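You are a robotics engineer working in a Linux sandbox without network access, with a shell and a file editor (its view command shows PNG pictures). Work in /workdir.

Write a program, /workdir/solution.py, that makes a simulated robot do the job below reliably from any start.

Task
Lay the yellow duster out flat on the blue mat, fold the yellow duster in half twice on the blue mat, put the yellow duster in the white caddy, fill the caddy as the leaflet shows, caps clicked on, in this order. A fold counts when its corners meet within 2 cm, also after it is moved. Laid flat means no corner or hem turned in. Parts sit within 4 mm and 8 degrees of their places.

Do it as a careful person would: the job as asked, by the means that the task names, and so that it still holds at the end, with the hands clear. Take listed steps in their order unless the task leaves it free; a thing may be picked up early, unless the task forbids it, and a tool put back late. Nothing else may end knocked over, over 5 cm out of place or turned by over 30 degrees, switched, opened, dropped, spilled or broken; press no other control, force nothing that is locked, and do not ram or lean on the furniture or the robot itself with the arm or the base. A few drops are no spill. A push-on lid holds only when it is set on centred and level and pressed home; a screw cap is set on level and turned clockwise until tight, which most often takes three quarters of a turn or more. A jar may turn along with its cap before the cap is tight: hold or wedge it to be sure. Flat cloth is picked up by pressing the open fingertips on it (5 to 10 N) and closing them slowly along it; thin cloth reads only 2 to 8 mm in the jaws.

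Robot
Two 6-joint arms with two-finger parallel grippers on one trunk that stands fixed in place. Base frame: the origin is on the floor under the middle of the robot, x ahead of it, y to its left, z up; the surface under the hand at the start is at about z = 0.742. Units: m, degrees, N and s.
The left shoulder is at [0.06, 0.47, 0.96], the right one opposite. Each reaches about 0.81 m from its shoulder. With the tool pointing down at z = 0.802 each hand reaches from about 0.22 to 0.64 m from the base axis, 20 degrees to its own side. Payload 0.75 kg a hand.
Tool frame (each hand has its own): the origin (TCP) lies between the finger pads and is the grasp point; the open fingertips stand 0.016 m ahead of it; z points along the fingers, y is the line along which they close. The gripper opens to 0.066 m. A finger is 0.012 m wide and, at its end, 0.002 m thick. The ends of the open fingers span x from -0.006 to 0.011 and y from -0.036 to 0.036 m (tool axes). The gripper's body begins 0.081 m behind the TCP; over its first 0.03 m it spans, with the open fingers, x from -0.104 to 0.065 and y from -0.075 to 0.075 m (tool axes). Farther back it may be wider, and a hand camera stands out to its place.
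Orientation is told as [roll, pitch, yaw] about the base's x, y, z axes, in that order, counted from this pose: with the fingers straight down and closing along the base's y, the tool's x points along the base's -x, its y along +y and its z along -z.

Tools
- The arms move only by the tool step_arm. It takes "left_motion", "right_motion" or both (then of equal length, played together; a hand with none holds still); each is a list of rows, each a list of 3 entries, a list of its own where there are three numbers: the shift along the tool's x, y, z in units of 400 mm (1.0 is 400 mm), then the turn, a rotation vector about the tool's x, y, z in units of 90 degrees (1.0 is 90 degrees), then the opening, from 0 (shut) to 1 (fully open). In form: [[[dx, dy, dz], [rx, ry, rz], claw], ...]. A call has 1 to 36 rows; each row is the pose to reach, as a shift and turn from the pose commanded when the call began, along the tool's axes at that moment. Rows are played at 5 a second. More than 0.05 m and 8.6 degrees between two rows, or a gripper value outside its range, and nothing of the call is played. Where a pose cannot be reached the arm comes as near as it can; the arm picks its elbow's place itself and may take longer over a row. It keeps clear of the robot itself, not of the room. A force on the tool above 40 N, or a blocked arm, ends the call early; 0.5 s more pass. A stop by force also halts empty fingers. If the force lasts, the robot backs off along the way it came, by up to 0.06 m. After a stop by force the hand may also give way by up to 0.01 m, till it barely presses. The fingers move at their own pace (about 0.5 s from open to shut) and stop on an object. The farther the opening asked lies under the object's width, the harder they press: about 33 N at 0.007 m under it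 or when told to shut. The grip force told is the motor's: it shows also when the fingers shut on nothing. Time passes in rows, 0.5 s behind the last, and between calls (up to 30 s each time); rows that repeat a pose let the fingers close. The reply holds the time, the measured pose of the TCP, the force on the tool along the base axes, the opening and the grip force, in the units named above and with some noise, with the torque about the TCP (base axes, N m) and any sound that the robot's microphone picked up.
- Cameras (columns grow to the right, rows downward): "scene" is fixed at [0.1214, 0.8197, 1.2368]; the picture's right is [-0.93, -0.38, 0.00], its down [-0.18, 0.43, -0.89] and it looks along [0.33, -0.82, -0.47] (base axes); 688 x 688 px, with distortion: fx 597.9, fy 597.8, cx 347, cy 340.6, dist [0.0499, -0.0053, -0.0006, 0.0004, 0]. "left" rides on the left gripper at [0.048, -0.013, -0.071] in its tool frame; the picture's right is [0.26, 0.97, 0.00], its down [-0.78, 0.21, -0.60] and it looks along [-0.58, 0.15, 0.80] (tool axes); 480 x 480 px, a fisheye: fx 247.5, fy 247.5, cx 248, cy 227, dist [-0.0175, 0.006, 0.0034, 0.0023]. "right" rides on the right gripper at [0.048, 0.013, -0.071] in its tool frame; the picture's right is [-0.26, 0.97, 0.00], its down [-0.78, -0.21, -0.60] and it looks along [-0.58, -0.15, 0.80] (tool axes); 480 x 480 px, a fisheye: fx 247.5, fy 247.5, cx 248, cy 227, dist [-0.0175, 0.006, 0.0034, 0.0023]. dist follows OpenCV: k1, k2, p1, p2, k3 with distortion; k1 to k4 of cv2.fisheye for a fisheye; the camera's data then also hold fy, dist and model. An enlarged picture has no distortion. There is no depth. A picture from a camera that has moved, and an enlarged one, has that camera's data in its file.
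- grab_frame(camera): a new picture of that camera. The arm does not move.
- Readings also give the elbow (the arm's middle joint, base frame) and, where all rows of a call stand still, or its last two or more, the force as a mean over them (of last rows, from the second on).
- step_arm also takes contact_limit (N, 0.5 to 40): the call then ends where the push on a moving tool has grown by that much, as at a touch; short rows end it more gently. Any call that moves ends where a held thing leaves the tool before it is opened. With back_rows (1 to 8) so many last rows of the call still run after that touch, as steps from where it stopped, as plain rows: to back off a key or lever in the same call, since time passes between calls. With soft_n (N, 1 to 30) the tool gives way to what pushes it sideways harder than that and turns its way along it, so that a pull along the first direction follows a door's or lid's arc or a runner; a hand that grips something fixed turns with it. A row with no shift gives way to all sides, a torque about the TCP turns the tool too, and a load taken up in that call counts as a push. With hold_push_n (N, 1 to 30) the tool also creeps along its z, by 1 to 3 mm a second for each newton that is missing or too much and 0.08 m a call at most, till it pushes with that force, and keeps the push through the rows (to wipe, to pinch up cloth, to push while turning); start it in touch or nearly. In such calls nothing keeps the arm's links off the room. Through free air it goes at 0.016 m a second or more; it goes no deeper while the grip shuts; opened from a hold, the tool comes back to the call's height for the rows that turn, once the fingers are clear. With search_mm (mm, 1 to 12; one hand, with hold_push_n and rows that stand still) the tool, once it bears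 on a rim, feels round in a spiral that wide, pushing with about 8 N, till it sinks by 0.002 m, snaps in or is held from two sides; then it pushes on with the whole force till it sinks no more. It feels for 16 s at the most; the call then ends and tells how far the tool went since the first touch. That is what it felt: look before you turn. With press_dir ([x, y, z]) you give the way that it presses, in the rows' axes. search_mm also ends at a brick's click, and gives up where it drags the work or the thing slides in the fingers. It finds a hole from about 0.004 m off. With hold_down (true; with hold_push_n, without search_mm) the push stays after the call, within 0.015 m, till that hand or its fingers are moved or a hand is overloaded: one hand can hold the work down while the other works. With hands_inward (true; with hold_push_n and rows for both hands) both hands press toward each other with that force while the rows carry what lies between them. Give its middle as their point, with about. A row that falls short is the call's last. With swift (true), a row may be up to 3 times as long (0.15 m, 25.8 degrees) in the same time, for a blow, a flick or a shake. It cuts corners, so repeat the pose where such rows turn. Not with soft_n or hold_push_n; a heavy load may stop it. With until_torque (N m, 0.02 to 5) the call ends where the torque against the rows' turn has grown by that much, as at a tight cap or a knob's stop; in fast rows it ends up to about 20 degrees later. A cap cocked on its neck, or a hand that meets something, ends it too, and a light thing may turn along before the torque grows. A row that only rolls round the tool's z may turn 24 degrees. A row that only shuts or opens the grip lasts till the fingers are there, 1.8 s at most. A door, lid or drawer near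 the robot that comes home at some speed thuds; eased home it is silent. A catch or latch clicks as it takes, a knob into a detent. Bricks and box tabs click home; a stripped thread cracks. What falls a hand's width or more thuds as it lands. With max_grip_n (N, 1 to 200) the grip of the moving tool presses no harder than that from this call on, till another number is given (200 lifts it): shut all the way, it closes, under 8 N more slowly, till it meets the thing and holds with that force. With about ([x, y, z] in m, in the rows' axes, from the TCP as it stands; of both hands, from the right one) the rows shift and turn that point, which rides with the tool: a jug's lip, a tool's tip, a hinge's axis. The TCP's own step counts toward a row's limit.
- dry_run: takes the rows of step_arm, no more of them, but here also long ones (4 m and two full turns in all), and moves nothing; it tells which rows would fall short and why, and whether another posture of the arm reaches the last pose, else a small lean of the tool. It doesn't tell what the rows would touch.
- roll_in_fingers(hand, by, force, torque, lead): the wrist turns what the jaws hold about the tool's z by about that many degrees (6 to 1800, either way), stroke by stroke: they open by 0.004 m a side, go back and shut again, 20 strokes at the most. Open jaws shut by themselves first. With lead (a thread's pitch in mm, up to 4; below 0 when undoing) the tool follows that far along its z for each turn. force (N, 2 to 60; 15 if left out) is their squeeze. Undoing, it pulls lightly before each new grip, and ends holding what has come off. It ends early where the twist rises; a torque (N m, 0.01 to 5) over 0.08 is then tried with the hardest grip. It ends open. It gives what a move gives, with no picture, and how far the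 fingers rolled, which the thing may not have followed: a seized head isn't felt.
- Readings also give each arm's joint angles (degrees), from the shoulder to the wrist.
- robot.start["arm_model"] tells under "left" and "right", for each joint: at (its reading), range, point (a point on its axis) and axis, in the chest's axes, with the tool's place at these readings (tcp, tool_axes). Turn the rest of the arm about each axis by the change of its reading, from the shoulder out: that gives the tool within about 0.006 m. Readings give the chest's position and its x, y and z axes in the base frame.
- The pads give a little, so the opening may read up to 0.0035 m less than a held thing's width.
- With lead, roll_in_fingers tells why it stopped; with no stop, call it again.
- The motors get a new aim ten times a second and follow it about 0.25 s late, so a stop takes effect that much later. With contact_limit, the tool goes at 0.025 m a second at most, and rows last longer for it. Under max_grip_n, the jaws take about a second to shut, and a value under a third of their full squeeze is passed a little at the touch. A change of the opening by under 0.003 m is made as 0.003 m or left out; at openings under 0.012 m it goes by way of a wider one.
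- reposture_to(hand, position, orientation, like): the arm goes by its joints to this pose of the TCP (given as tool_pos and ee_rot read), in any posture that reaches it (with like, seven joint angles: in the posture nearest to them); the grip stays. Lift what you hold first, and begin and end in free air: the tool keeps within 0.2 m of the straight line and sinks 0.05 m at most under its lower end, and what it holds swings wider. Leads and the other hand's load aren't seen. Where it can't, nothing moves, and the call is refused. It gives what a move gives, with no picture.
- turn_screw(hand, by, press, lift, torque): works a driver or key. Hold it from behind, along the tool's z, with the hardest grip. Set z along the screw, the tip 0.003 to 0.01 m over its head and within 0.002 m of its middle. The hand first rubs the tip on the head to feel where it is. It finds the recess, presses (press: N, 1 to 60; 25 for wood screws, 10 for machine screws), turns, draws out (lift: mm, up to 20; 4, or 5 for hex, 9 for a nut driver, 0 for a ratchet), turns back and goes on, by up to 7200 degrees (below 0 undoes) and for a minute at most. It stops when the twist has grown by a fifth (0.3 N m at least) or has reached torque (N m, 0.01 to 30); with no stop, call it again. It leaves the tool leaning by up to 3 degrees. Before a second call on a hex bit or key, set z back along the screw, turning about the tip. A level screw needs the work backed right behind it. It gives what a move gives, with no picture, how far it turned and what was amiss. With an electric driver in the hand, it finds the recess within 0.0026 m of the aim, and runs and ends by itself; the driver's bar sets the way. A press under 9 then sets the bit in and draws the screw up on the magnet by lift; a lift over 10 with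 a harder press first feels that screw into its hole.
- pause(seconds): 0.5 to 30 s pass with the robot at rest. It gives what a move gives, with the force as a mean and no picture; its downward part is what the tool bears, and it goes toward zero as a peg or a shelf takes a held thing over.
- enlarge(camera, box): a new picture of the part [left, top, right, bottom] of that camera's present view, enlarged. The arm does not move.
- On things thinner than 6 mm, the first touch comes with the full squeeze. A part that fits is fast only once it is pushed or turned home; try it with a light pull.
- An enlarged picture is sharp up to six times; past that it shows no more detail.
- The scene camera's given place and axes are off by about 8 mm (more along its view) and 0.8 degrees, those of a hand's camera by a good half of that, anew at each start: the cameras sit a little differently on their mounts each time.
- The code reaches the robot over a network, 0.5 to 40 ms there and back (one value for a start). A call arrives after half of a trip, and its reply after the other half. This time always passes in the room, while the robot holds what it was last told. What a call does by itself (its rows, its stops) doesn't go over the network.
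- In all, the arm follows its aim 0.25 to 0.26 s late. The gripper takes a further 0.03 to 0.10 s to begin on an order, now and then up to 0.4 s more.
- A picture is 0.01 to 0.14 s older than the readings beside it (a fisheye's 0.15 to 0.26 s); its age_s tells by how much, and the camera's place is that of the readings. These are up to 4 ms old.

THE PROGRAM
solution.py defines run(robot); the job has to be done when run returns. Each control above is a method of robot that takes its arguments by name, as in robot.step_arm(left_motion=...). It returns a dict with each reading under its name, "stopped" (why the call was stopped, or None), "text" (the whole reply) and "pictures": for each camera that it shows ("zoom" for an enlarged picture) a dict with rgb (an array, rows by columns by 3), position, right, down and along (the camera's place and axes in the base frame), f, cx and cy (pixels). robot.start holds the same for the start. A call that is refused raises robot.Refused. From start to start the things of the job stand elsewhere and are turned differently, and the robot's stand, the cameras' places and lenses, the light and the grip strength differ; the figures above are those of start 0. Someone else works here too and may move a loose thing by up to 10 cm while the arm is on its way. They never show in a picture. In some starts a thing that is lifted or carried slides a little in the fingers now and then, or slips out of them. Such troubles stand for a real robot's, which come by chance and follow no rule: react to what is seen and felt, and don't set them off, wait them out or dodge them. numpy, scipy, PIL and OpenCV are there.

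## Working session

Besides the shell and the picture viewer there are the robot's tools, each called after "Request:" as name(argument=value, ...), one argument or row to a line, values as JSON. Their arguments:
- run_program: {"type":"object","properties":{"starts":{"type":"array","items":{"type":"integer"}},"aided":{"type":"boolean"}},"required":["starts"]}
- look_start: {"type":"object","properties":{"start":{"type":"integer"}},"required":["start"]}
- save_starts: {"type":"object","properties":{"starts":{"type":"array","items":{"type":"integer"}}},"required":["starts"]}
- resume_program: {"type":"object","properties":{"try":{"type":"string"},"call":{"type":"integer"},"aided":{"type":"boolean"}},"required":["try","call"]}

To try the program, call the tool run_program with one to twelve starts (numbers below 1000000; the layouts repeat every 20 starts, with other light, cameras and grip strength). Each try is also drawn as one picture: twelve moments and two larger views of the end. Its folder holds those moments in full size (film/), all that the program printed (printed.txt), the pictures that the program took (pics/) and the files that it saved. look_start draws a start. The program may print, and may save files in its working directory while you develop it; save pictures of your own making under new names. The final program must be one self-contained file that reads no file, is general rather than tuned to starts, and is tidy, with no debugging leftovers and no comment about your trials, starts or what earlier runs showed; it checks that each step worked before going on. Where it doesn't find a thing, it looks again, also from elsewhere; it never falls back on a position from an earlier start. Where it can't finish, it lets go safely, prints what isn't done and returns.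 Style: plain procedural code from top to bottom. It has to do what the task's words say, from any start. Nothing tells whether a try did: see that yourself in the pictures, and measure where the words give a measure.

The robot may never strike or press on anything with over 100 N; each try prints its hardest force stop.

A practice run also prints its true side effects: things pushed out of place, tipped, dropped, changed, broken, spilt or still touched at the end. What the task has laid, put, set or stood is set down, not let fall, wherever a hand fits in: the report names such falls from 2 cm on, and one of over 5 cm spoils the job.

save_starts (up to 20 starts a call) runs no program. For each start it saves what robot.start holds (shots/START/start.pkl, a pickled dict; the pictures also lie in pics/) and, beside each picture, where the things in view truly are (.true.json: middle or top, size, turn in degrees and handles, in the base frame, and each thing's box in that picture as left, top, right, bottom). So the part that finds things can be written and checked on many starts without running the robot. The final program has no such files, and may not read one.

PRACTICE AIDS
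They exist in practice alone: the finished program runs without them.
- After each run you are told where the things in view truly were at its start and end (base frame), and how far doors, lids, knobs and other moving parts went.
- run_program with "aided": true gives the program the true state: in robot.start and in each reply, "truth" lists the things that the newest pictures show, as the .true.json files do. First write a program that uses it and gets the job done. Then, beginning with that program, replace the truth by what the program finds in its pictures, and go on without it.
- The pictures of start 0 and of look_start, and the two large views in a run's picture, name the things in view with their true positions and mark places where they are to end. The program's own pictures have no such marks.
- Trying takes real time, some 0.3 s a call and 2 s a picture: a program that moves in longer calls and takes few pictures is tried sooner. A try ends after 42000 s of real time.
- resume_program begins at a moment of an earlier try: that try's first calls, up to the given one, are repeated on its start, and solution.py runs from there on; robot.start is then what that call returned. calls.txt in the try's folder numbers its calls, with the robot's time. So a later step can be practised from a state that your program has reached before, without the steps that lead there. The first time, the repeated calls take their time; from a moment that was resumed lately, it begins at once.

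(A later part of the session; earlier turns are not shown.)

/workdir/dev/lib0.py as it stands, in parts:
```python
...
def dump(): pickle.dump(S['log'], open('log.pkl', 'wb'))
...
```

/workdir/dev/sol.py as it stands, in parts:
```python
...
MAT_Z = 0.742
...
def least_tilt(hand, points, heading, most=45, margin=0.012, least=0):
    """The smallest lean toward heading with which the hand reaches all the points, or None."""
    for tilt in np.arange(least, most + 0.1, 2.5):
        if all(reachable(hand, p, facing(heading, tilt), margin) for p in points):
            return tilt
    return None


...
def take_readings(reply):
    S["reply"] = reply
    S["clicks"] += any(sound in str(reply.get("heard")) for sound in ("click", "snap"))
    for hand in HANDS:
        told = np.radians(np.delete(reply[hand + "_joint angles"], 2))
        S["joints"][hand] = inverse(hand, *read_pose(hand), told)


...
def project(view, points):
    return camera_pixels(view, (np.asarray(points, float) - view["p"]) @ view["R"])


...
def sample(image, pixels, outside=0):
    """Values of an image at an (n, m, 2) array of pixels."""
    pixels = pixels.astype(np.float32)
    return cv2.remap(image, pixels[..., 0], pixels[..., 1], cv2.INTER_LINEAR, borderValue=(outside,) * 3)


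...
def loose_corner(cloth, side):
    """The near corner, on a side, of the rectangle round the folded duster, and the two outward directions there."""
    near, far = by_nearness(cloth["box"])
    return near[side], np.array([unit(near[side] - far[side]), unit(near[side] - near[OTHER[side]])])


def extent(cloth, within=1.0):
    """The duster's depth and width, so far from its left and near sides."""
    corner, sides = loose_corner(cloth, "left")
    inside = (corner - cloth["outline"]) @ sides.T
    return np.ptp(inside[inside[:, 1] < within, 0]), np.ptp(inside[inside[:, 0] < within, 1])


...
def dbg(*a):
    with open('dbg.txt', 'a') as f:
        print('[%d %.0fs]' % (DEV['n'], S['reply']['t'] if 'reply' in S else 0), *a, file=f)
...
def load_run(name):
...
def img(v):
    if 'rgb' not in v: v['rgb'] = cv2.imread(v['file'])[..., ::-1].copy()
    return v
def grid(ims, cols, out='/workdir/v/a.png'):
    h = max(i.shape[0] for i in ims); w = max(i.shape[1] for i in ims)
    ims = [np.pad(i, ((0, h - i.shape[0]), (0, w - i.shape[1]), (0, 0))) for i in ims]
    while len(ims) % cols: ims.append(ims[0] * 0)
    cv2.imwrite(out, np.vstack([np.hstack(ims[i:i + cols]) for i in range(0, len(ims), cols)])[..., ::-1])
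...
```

View /workdir/v/a.png

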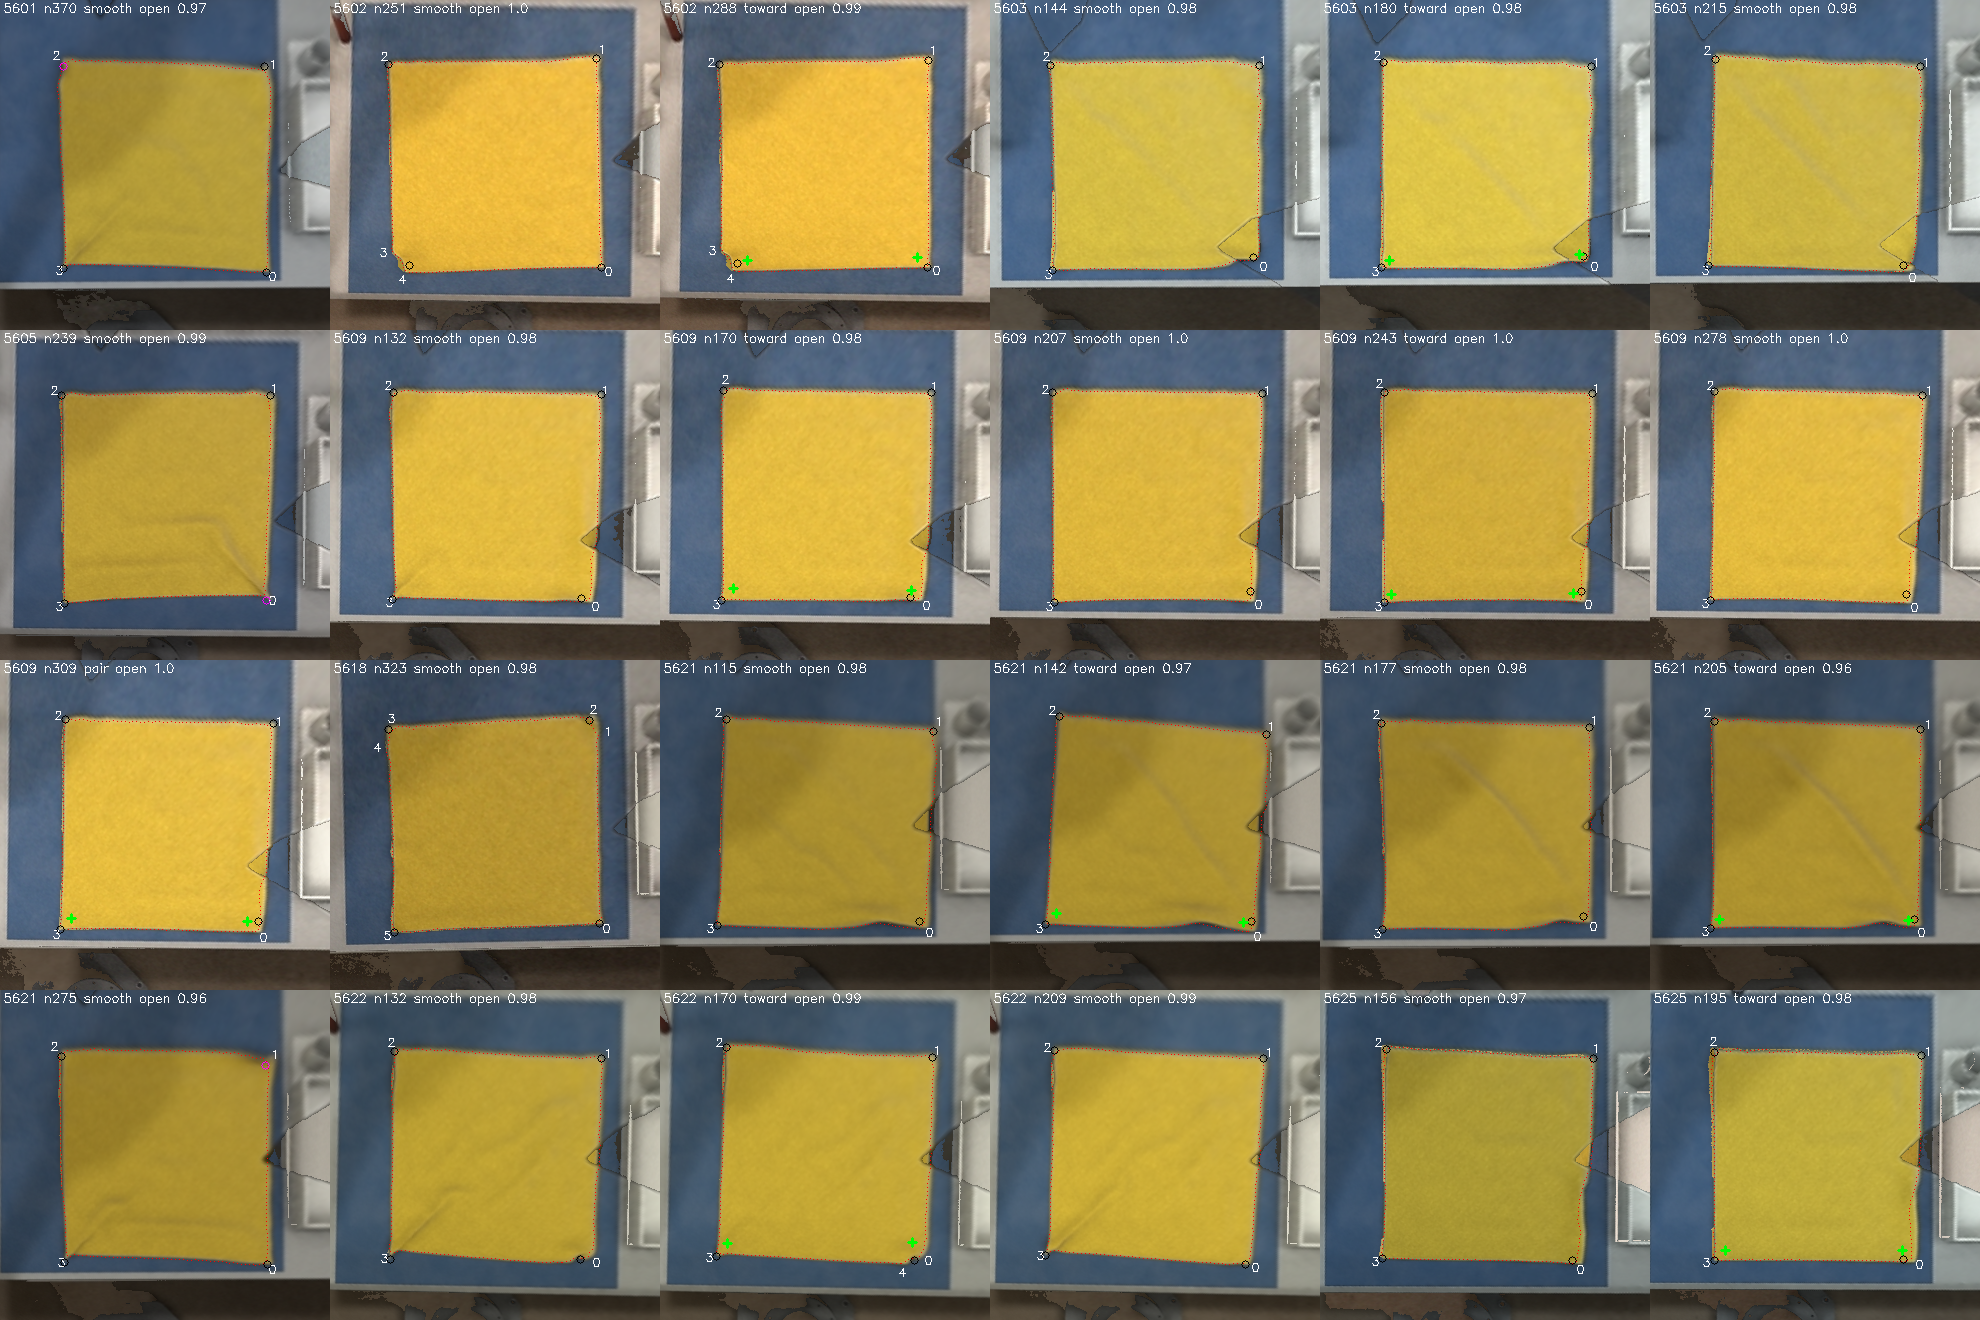

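```bash
cd /workdir; awk '/T EVEN2/{on=1} on{print}' runs/063_start5602/dbg.txt | cut -c1-220; python3 - <<'E'
import sys,glob; sys.path.insert(0,'dev')
from sol import *
fs=sorted([f for f in glob.glob('runs/063_start5602/*_0*.png') if int(f[-8:-4])>545],key=lambda f:f[-8:])
print(fs)
grid([cv2.resize(cv2.imread(f)[...,::-1],(380,380)) for f in fs[:10]],5)
E
grep -h -c NOPUT runs/06[012]*/dbg.txt runs/05[6-9]*/dbg.txt | tr '\n' ' '
```

```text
[548 788s] T EVEN2 0.26 [11, 2, 11, 7, 12, 10] [[296, 127, 1], [291, 135, 6], [292, 136, 7], [291, 125, 6]]
[548 788s] CHECKPOINT EVEN22 548
[548 788s] SIZE [167, 168] 0.28
[552 793s] caddy [-0.0049  0.0011 -0.2155] 7.16
[557 805s] P swept w 0.0 f 3.1 F [-4.8, -8.5, 1.8] miss [-1.0, 0.9, 0.8]
[557 805s] T swept 0.27 [11, 1, 10, 7, 11, 10] [[296, 127, 1], [291, 135, 6], [292, 135, 7], [291, 125, 6]]
[563 810s] T NOPUT 0.27 [11, 1, 10, 7, 11, 10] [[296, 127, 1], [291, 135, 6], [292, 135, 7], [291, 125, 6]]
[563 810s] CHECKPOINT NOPUT2 563
[563 810s] SIZE [166, 167] 0.272
[563 810s] reach 381
[569 825s] P swept w 0.0 f 5.3 F [-5.5, -8.8, 1.1] miss [-0.1, 2.0, 1.6]
[569 825s] T swept 0.26 [11, 2, 11, 8, 11, 11] [[296, 127, 1], [291, 135, 6], [292, 135, 8], [291, 124, 6]]
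[575 830s] T NOPUT 0.26 [11, 2, 11, 8, 11, 11] [[296, 127, 1], [291, 135, 6], [292, 135, 8], [291, 124, 6]]
[575 830s] CHECKPOINT NOPUT2 575
[575 830s] SIZE [166, 166] 0.268
[575 830s] reach 381
[581 841s] P swept w 0.0017 f 17.2 F [-3.6, -7.7, 1.0] miss [1.0, -0.3, 1.4]
[581 841s] T swept 0.25 [11, 2, 10, 8, 11, 11] [[296, 127, 1], [291, 136, 6], [292, 135, 8], [291, 125, 7]]
[583 845s] P in w 0.0017 f 17.5 F [0.2, 1.0, 2.3] miss [1.8, -0.1, 1.3]
[583 845s] T in 0.26 [14, 3, 9, 10, 16, 9] [[312, -167, 19], [312, -156, 27], [311, -156, 30], [310, -165, 29]]
[590 851s] T TRAY 0.26 [14, 4, 10, 11, 17, 10] [[312, -167, 19], [312, -156, 27], [311, -155, 31], [309, -165, 29]]
[590 851s] CHECKPOINT TRAY2 590
[590 851s] SIZE [162, 175] 0.271
[590 851s] VERDICT False
[591 854s] T END 0.26 [14, 4, 10, 11, 17, 10] [[312, -167, 19], [312, -156, 27], [311, -155, 31], [309, -165, 29]]
[591 854s] wall 5529
['runs/063_start5602/snap_0548.png', 'runs/063_start5602/snap_0552.png', 'runs/063_start5602/peek_0558.png', 'runs/063_start5602/snap_0563.png', 'runs/063_start5602/peek_0570.png', 'runs/063_start5602/snap_0575.png', 'runs/063_start5602/peek_0582.png', 'runs/063_start5602/peek_0584.png', 'runs/063_start5602/snap_0590.png']
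0 0 0 0 2 0 6 0 0 0 0 0 0 0 0 0 0 0 0 0 0 0 0 0 0 0 0 0 0 
```

View /workdir/v/a.png

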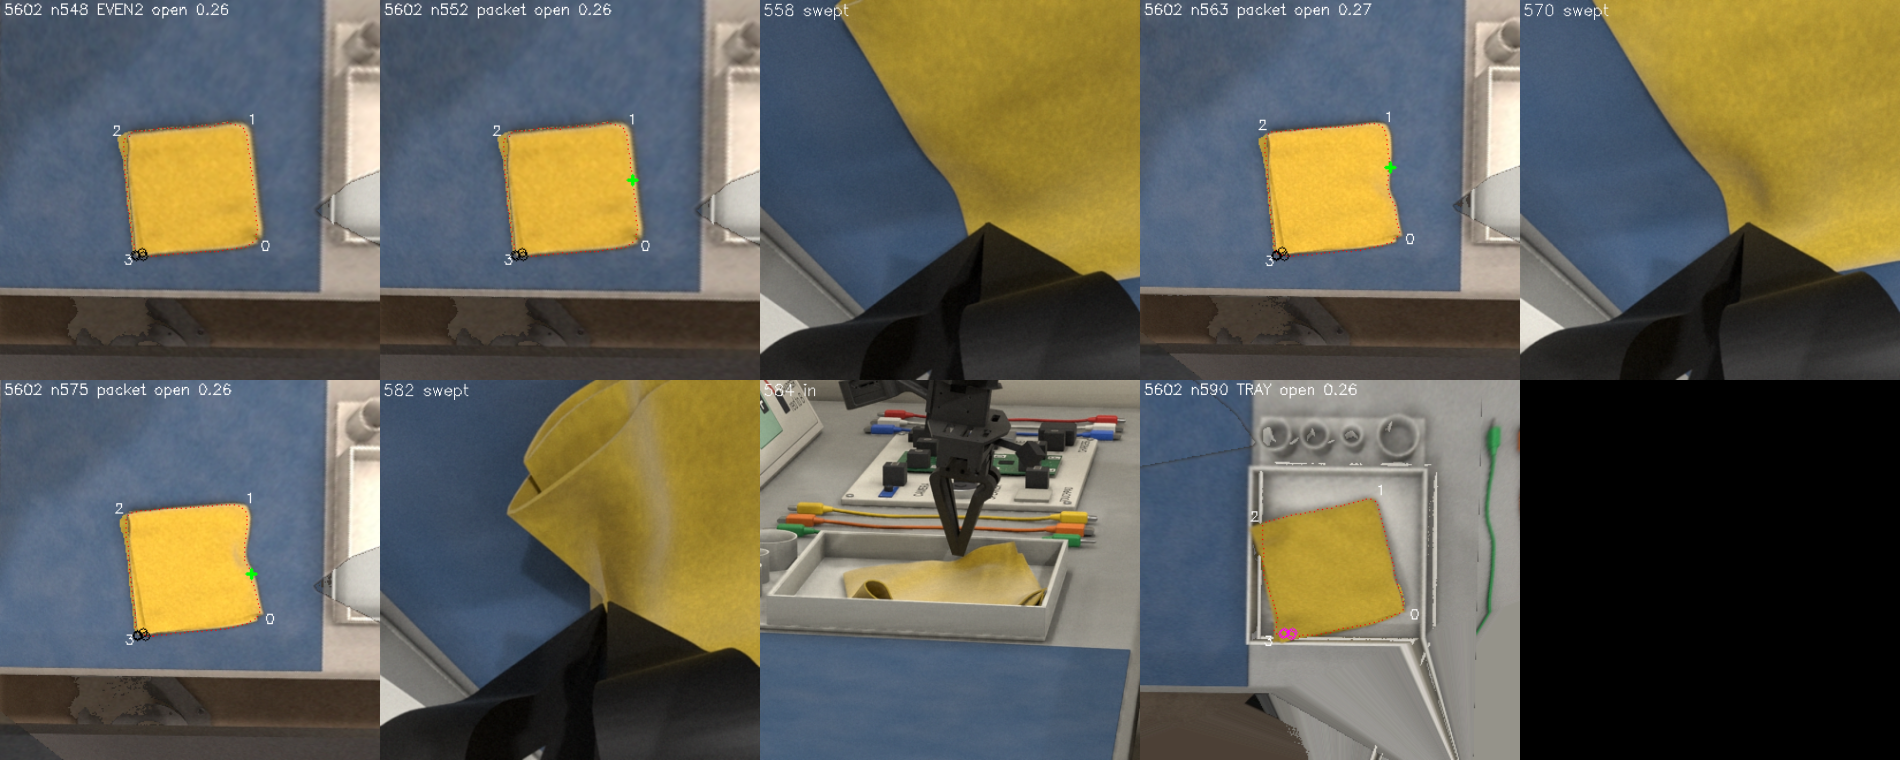

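```bash
cd /workdir; cat > /tmp/t1.py <<'E'
import sys,glob,os,re
sys.path.insert(0,'/workdir/dev')
from sol import *
log,views=load_run('063_start5602'); take_readings(log[-1])
for x in (0.42,0.44,0.46,0.50,0.53):
    print(x,[ (y,least_tilt('right',[np.array([x,y,MAT_Z+z]) for z in (0.01,0.06)],0,50,0.006), least_tilt('right',[np.array([x,y,MAT_Z+z]) for z in (0.01,0.06)],15,50,0.006)) for y in (-0.06,-0.02,0.01,0.03,0.06)])
E
python3 /tmp/t1.py
cat > dev/stat48.py <<'E'
import sys,glob,os,re
sys.path.insert(0,'/workdir/dev')
from sol import *
rows=[]
for d in sorted(sum([glob.glob('/workdir/runs/'+p) for p in sys.argv[1:]],[])):
    L=open(d+'/dbg.txt').read().split('\n')
    for i,l in enumerate(L):
        t=re.match(r'\[(\d+) (\d+)s\] (.*)',l)
        if not t: continue
        n,_,r=t.groups()
        if r.startswith('ORDER'): o=eval(r[6:])
        m=re.match(r'T (\w+) ([\d.]+) (\[[^\]]*\]) (\[\[.*\]\])',r)
        if m and m[1]=='FOLD2' and float(m[2])<0.3:
            C=np.array(eval(m[4]))[o]; c=pickle.load(open(d+'/cloth_%04d.pkl'%int(n),'rb'))
            rd=[re.search(r'rim (\[[^\]]*\]) (.*)',x).groups() for x in L[i:i+8] if ' read ' in x]
            corner,sides=loose_corner(c,'left'); ins=(corner-c['outline'])@sides.T
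            dr=np.ptp(ins[ins[:,1]>0.10,0])
            rows.append((C[2][0]-C[1][0],d[-13:-10]+d[-5:],'T1 %d T2 %d'%(C[0][0]-C[1][0],C[3][0]-C[1][0]),'depth %d right %d'%(extent(c,0.06)[0]*1000,dr*1000),rd))
for r in sorted(rows): print(*r)
E
python3 dev/stat48.py '061_*' '062_*' '063_*'
```

```text
0.42 [(-0.06, np.float64(0.0), np.float64(0.0)), (-0.02, np.float64(0.0), np.float64(0.0)), (0.01, np.float64(10.0), np.float64(7.5)), (0.03, np.float64(17.5), np.float64(12.5)), (0.06, np.float64(35.0), np.float64(22.5))]
0.44 [(-0.06, np.float64(0.0), np.float64(0.0)), (-0.02, np.float64(2.5), np.float64(2.5)), (0.01, np.float64(15.0), np.float64(12.5)), (0.03, np.float64(22.5), np.float64(17.5)), (0.06, None, np.float64(27.5))]
0.46 [(-0.06, np.float64(0.0), np.float64(0.0)), (-0.02, np.float64(10.0), np.float64(7.5)), (0.01, np.float64(20.0), np.float64(15.0)), (0.03, np.float64(30.0), np.float64(22.5)), (0.06, None, np.float64(32.5))]
0.5 [(-0.06, np.float64(7.5), np.float64(7.5)), (-0.02, np.float64(20.0), np.float64(17.5)), (0.01, np.float64(32.5), np.float64(25.0)), (0.03, None, np.float64(32.5)), (0.06, None, None)]
0.53 [(-0.06, np.float64(17.5), np.float64(15.0)), (-0.02, np.float64(30.0), np.float64(22.5)), (0.01, None, np.float64(32.5)), (0.03, None, np.float64(42.5)), (0.06, None, None)]
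-18 061t5572 T1 8 T2 -10 depth 179 right 170 [('[-10.0, 5.0]', '[[-8.0, 1.0]]'), ('[-9.0, 3.0]', '[[-7.0, -0.0]]')]
-15 061t5561 T1 38 T2 -25 depth 194 right 173 []
-14 062t5593 T1 -1 T2 -8 depth 172 right 166 [('[-8.0, 1.0]', '[[-7.0, -1.0]]'), ('[-7.0, 0.0]', '[]')]
-13 062t5581 T1 4 T2 1 depth 177 right 169 [('[-16.0, -0.0]', '[[-15.0, -2.0]]'), ('[-14.0, -0.0]', '[[-13.0, -2.0]]')]
-13 063t5609 T1 7 T2 3 depth 173 right 165 [('[-18.0, 2.0]', '[[-18.0, -1.0]]'), ('[-16.0, 1.0]', '[[-17.0, -4.0]]')]
-12 061t5560 T1 6 T2 -1 depth 174 right 167 [('[-12.0, 0.0]', '[[-12.0, -1.0]]'), ('[-13.0, 0.0]', '[[-13.0, -1.0]]')]
-12 062t5590 T1 7 T2 12 depth 170 right 166 [('[-25.0, -1.0]', '[[-24.0, -3.0]]'), ('[-24.0, -1.0]', '[[-23.0, -2.0]]')]
-12 062t5591 T1 0 T2 -2 depth 167 right 162 [('[-13.0, 1.0]', '[[-12.0, -1.0]]'), ('[-9.0, 1.0]', '[[-9.0, -1.0]]')]
-11 062t5597 T1 7 T2 -7 depth 173 right 164 [('[-7.0, 2.0]', '[]'), ('[-6.0, 1.0]', '[]')]
-10 061t5577 T1 5 T2 -5 depth 171 right 161 [('[-6.0, 0.0]', '[]'), ('[-5.0, -0.0]', '[]')]
-7 061t5562 T1 8 T2 0 depth 169 right 163 [('[-7.0, 0.0]', '[]'), ('[-6.0, -0.0]', '[]')]
-7 062t5590 T1 1 T2 -3 depth 164 right 159 [('[1.0, 1.0]', '[]'), ('[1.0, 1.0]', '[]')]
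-6 061t5560 T1 2 T2 -1 depth 168 right 168 [('[-6.0, 3.0]', '[]'), ('[-6.0, 2.0]', '[]')]
-5 061t5574 T1 4 T2 5 depth 165 right 164 [('[-11.0, -0.0]', '[[-10.0, -3.0]]'), ('[-10.0, -0.0]', '[[-9.0, -2.0]]')]
-4 063t5603 T1 38 T2 -9 depth 171 right 163 [('[3.0, 14.0]', '[[6.0, 13.0]]'), ('[2.0, 16.0]', '[[9.0, 15.0]]')]
-3 061t5578 T1 21 T2 14 depth 165 right 165 [('[-17.0, -1.0]', '[[-17.0, -7.0]]'), ('[-18.0, -0.0]', '[[-18.0, -7.0]]')]
-3 062t5596 T1 4 T2 1 depth 162 right 161 [('[-6.0, -1.0]', '[]'), ('[-4.0, -1.0]', '[]')]
-1 061t5566 T1 0 T2 1 depth 161 right 162 [('[-1.0, -0.0]', '[]'), ('[-1.0, -0.0]', '[]')]
-1 061t5566 T1 7 T2 10 depth 164 right 163 [('[-15.0, 1.0]', '[[-14.0, -0.0]]'), ('[-13.0, 1.0]', '[[-13.0, -0.0]]')]
-1 061t5572 T1 -55 T2 -63 depth 178 right 171 [('[1.0, -0.0]', '[]'), ('[1.0, -1.0]', '[]')]
-1 062t5595 T1 3 T2 7 depth 158 right 163 [('[-9.0, -0.0]', '[[-8.0, -4.0]]'), ('[-8.0, -1.0]', '[[-6.0, -3.0]]')]
0 062t5585 T1 25 T2 -3 depth 171 right 168 [('[0.0, 19.0]', '[[4.0, 14.0], [26.0, 19.0]]'), ('[-0.0, 18.0]', '[[4.0, 14.0], [26.0, 19.0]]')]
1 061t5564 T1 2 T2 11 depth 165 right 166 [('[-12.0, -1.0]', '[[-9.0, -4.0]]'), ('[-12.0, -1.0]', '[[-9.0, -5.0]]')]
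1 061t5568 T1 3 T2 0 depth 160 right 162 [('[2.0, -1.0]', '[]'), ('[1.0, -1.0]', '[]')]
1 063t5602 T1 5 T2 0 depth 164 right 164 [('[-1.0, 12.0]', '[[2.0, 11.0]]'), ('[-0.0, 12.0]', '[[1.0, 11.0]]')]
1 063t5605 T1 3 T2 3 depth 162 right 164 [('[-6.0, 5.0]', '[]'), ('[-6.0, 3.0]', '[]')]
2 062t5597 T1 3 T2 11 depth 164 right 161 [('[-9.0, 9.0]', '[[-8.0, 7.0]]'), ('[-13.0, -0.0]', '[[-10.0, -0.0]]')]
2 062t5599 T1 1 T2 4 depth 160 right 162 [('[1.0, 1.0]', '[]'), ('[1.0, 1.0]', '[]')]
3 062t5583 T1 10 T2 10 depth 163 right 163 [('[-8.0, -0.0]', '[[-8.0, -11.0]]'), ('[-9.0, -1.0]', '[[-9.0, -11.0], [-4.0, -6.0]]')]
4 062t5598 T1 5 T2 28 depth 162 right 161 [('[-32.0, 2.0]', '[[-31.0, -2.0]]')]
6 063t5632 T1 14 T2 10 depth 172 right 171 [('[-21.0, -1.0]', '[[-13.0, -11.0]]'), ('[-18.0, -1.0]', '[[-10.0, -10.0]]')]
9 063t5601 T1 7 T2 12 depth 177 right 176 [('[-15.0, 0.0]', '[[-14.0, -2.0]]'), ('[-16.0, 1.0]', '[[-15.0, -1.0]]')]
11 062t5583 T1 2 T2 10 depth 163 right 164 [('[-15.0, 0.0]', '[[-14.0, -17.0]]'), ('[-9.0, 1.0]', '[[-8.0, -16.0]]')]
13 063t5612 T1 6 T2 16 depth 167 right 161 [('[-19.0, 0.0]', '[[-18.0, -6.0]]'), ('[-16.0, -1.0]', '[[-15.0, -8.0]]')]
18 061t5563 T1 21 T2 32 depth 183 right 174 []
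19 063t5618 T1 2 T2 25 depth 177 right 170 [('[-28.0, 0.0]', '[[-26.0, -11.0]]')]
19 063t5622 T1 3 T2 24 depth 175 right 165 [('[-25.0, 6.0]', '[[-25.0, -10.0], [-6.0, 5.0]]')]
20 063t5638 T1 10 T2 34 depth 183 right 172 []
21 063t5625 T1 -3 T2 30 depth 181 right 173 []
21 063t5638 T1 0 T2 28 depth 178 right 166 []
22 061t5563 T1 19 T2 14 depth 171 right 166 [('[-17.0, -1.0]', '[[-16.0, -27.0]]'), ('[-15.0, -1.0]', '[[-14.0, -28.0]]')]
56 061t5574 T1 25 T2 102 depth 163 right 167 []
```

```bash
cd /workdir; cat > dev/stat49.py <<'E'
import sys,glob,os,re
sys.path.insert(0,'/workdir/dev')
from sol import *
rows=[]
for d in sorted(sum([glob.glob('/workdir/runs/'+p) for p in sys.argv[1:]],[])):
    L=open(d+'/dbg.txt').read().split('\n'); views=None
    for i,l in enumerate(L):
        t=re.match(r'\[(\d+) (\d+)s\] (.*)',l)
        if not t: continue
        n,_,r=t.groups()
        if r.startswith('ORDER'): o=eval(r[6:])
        m=re.match(r'T (\w+) ([\d.]+) (\[[^\]]*\]) (\[\[.*\]\])',r)
        if m and m[1]=='FOLD2' and float(m[2])<0.3:
            if views is None: log,views=load_run(os.path.basename(d))
            C=np.array(eval(m[4]))[o]; c=pickle.load(open(d+'/cloth_%04d.pkl'%int(n),'rb'))
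            c['views']=[img(v) for v in views if v['n'] in c['views']]
            rows.append((C[2][0]-C[1][0],d[-13:-10]+d[-5:],C,c))
rows.sort(key=lambda r:r[0])
pickle.dump(rows,open('/tmp/r49.pkl','wb'))
ims=[]
for sx,name,C,c in rows[:10]+rows[-11:-1]:
    k=c['box'].mean(0); n=300; xs=k[0]+np.linspace(.11,-.11,n); ys=k[1]+np.linspace(.11,-.11,n)
    P=np.stack([*np.meshgrid(xs,ys,indexing='ij'),np.full((n,n),MAT_Z+.004)],-1)
    for v in c['views']:
        im=np.ascontiguousarray(sample(v['rgb'],project(v,P))[:,:150]); im=np.clip(im*(235/np.percentile(im[...,0],95)),0,255).astype(np.uint8); cv2.putText(im,'%s %d'%(name[-4:],sx),(3,12),0,.45,(255,255,255),1); ims.append(im)
grid(ims,10)
E
python3 dev/stat49.py '061_*' '062_*' '063_*'; sed -n 1,80p src/d_camera.py
```

```text
# ---------------------------------------------------------------- cameras


def camera_axes(picture):
    u, _, v = np.linalg.svd(np.array([picture["right"], picture["down"], picture["along"]]).T)
    return u @ v


def place_view(view):
    """Give a view the true place and axes of its camera."""
    name = view["camera"]
    if name == "scene":
        view["p"] = view["position"] + S["scene_fix"][:3]
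        view["R"] = rotvec(S["scene_fix"][3:]) @ camera_axes(view)
    else:
        view["tool"] = forward(name, view["q"] + S["offset"][name])[:2]
        p, R = mount_pose(name, S["mount"][name])
        view["p"], view["R"] = view["tool"][0] + view["tool"][1] @ p, view["tool"][1] @ R
    return view


def mount_pose(hand, fix):
    p, R = S["mount_read"][hand]
    return p + fix[:3], rotvec(fix[3:]) @ R


def look(camera, around=None):
    """A new picture with its camera's true pose; with points given, the part that shows them, enlarged."""
    side = size = S["lens"][camera]["rgb"].shape[0]
    if around is not None:
        pixels = np.clip(project(place_view(dict(S["lens"][camera], camera=camera, q=S["joints"].get(camera))), around), 0, size)
        side = np.clip(np.ptp(pixels, axis=0).max(), size / 6, size)
    if side < 0.75 * size:
        corner = np.clip((pixels.min(0) + pixels.max(0) - side) / 2, 0, size - side)
        picture = S["robot"].enlarge(camera=camera, box=[int(b) for b in np.r_[corner, corner + side]])["pictures"]["zoom"]
    else:
        picture = S["robot"].grab_frame(camera=camera)["pictures"][camera]
    view = dict(picture, camera=camera, hands=[(*pose(hand), width(hand)) for hand in HANDS])
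    if camera != "scene":
        p, R = S["mount_read"][camera]
        tool_axes = camera_axes(view) @ R.T
        view["q"] = inverse(camera, view["position"] - tool_axes @ p, tool_axes, S["joints"][camera])
    return place_view(view)


def camera_rays(view, pixels):
    """Unit rays in the camera's own axes."""
    d = (np.asarray(pixels, float).reshape(-1, 2) - [view["cx"], view["cy"]]) / [view["f"], view.get("fy", view["f"])]
    if view.get("model") == "fisheye":
        k, r = view["dist"], np.maximum(norm(d), 1e-9)
        t = r
        for _ in range(8):
            t = r / (1 + t ** 2 * (k[0] + t ** 2 * (k[1] + t ** 2 * (k[2] + t ** 2 * k[3]))))
        return np.c_[d * (np.sin(t) / r)[:, None], np.cos(t)]
    if "dist" in view and len(d):
        d = cv2.undistortPoints(d[:, None], np.eye(3), np.asarray(view["dist"], float))[:, 0]
    return unit(np.c_[d, np.ones(len(d))])


def camera_pixels(view, X):
    """Pixels of points given in the camera's own axes."""
    if view.get("model") == "fisheye":
        k, r = view["dist"], np.maximum(np.hypot(X[..., 0], X[..., 1]), 1e-9)
        t = np.minimum(np.arctan2(r, X[..., 2]), 1.5)
        s = t * (1 + t ** 2 * (k[0] + t ** 2 * (k[1] + t ** 2 * (k[2] + t ** 2 * k[3])))) / r
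        x, y = X[..., 0] * s, X[..., 1] * s
    else:
        depth = np.maximum(X[..., 2], 1e-3)
        x, y = np.clip(X[..., 0] / depth, -2, 2), np.clip(X[..., 1] / depth, -2, 2)
        if "dist" in view:
            k, r2 = view["dist"], x * x + y * y
            s = 1 + r2 * (k[0] + r2 * (k[1] + r2 * k[4]))
            x, y = x * s + 2 * k[2] * x * y + k[3] * (r2 + 2 * x * x), y * s + k[2] * (r2 + 2 * y * y) + 2 * k[3] * x * y
    return np.stack([x * view["f"] + view["cx"], y * view.get("fy", view["f"]) + view["cy"]], -1)


def project(view, points):
    return camera_pixels(view, (np.asarray(points, float) - view["p"]) @ view["R"])
```

View /workdir/v/a.png

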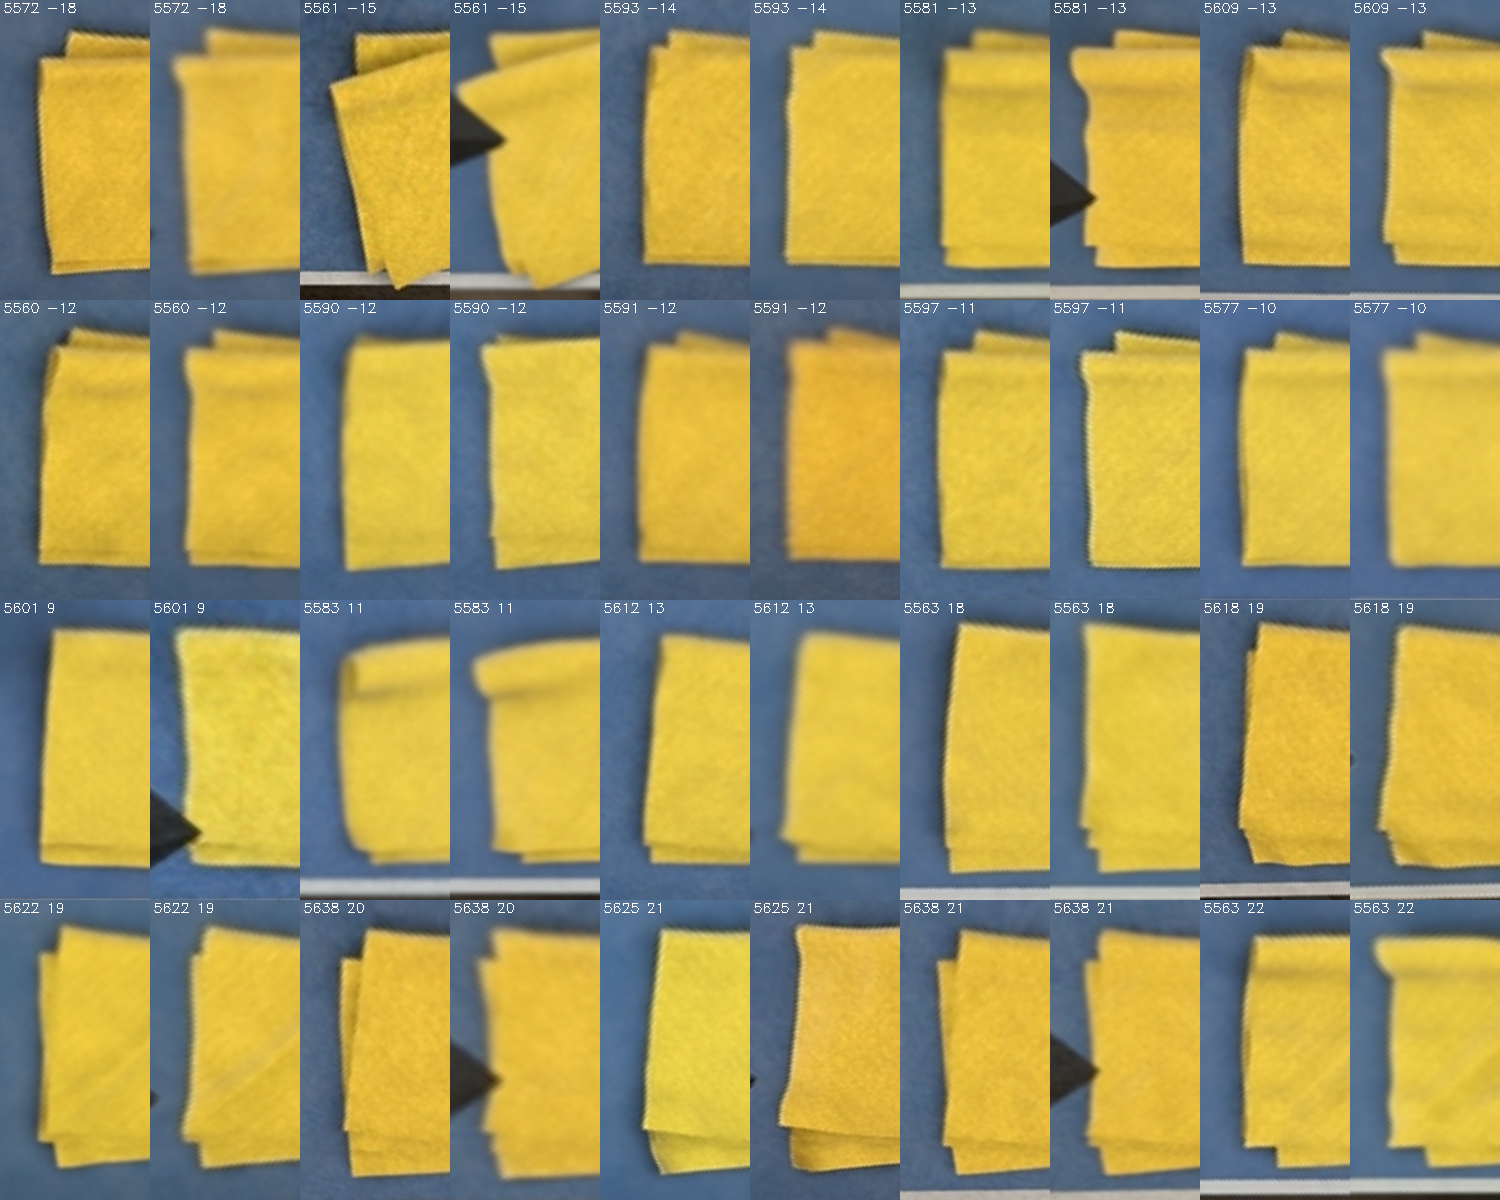

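```bash
cd /workdir; wc -l src/*.py; ls dev | head -100; ls | head -30
```

```text
    31 src/a_head.py
   162 src/b_kin.py
   203 src/c_motion.py
   143 src/d_camera.py
   149 src/e_calib.py
   101 src/f_clear.py
   218 src/g_clothsee.py
   283 src/h_clothdo.py
   190 src/i_unfold.py
   387 src/j_fold.py
   278 src/k_partsee.py
   481 src/l_partdo.py
    33 src/m_main.py
  2659 total
__pycache__
an1.py
an10.py
an11.py
an12.py
an13.py
an14.py
an15.py
an16.py
an17.py
an2.py
an20.py
an21.py
an3.py
an4.py
an5.py
an6.py
an7.py
an8.py
an9.py
c1.py
c2.py
cal1.pkl
cam0.py
chk1.py
chk2.py
corn2.pkl
corn2.py
corn3.py
d.sh
devtools.py
e10.py
e11.py
e12.py
e13.py
e14.py
e15.py
e16.py
e17.py
e18.py
e19.py
e2.py
e3.py
e4.py
e5.py
e6.py
e7.py
e8.py
e9.py
ed.py
edgetest.py
edgetest2.py
f2.pkl
flatshow.py
gap1.py
gap2.py
heelshow.py
heelshow2.py
kin0.py
lg.py
lib0.py
lint.py
m1.py
m10.py
m11.py
m14.py
m15.py
m16.py
m17.py
m2.py
m3.py
m4.py
m5.py
m6.py
m7.py
m8.py
m9.py
mock.py
nips.py
old_classical.txt
old_pushback.txt
old_shovel.txt
old_tent.txt
old_twist.txt
p1.py
p2.py
p3.py
p4.py
p5.py
p6.py
p7.py
p8.py
pk1.py
pk2.py
pk3.py
pk4.py
pk5.py
pk6.py
pk7.py
pk8.py
build.py
dev
mont.py
peeks.py
pics
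runs
shots
snaps.py
solution.py
src
start0
v
```

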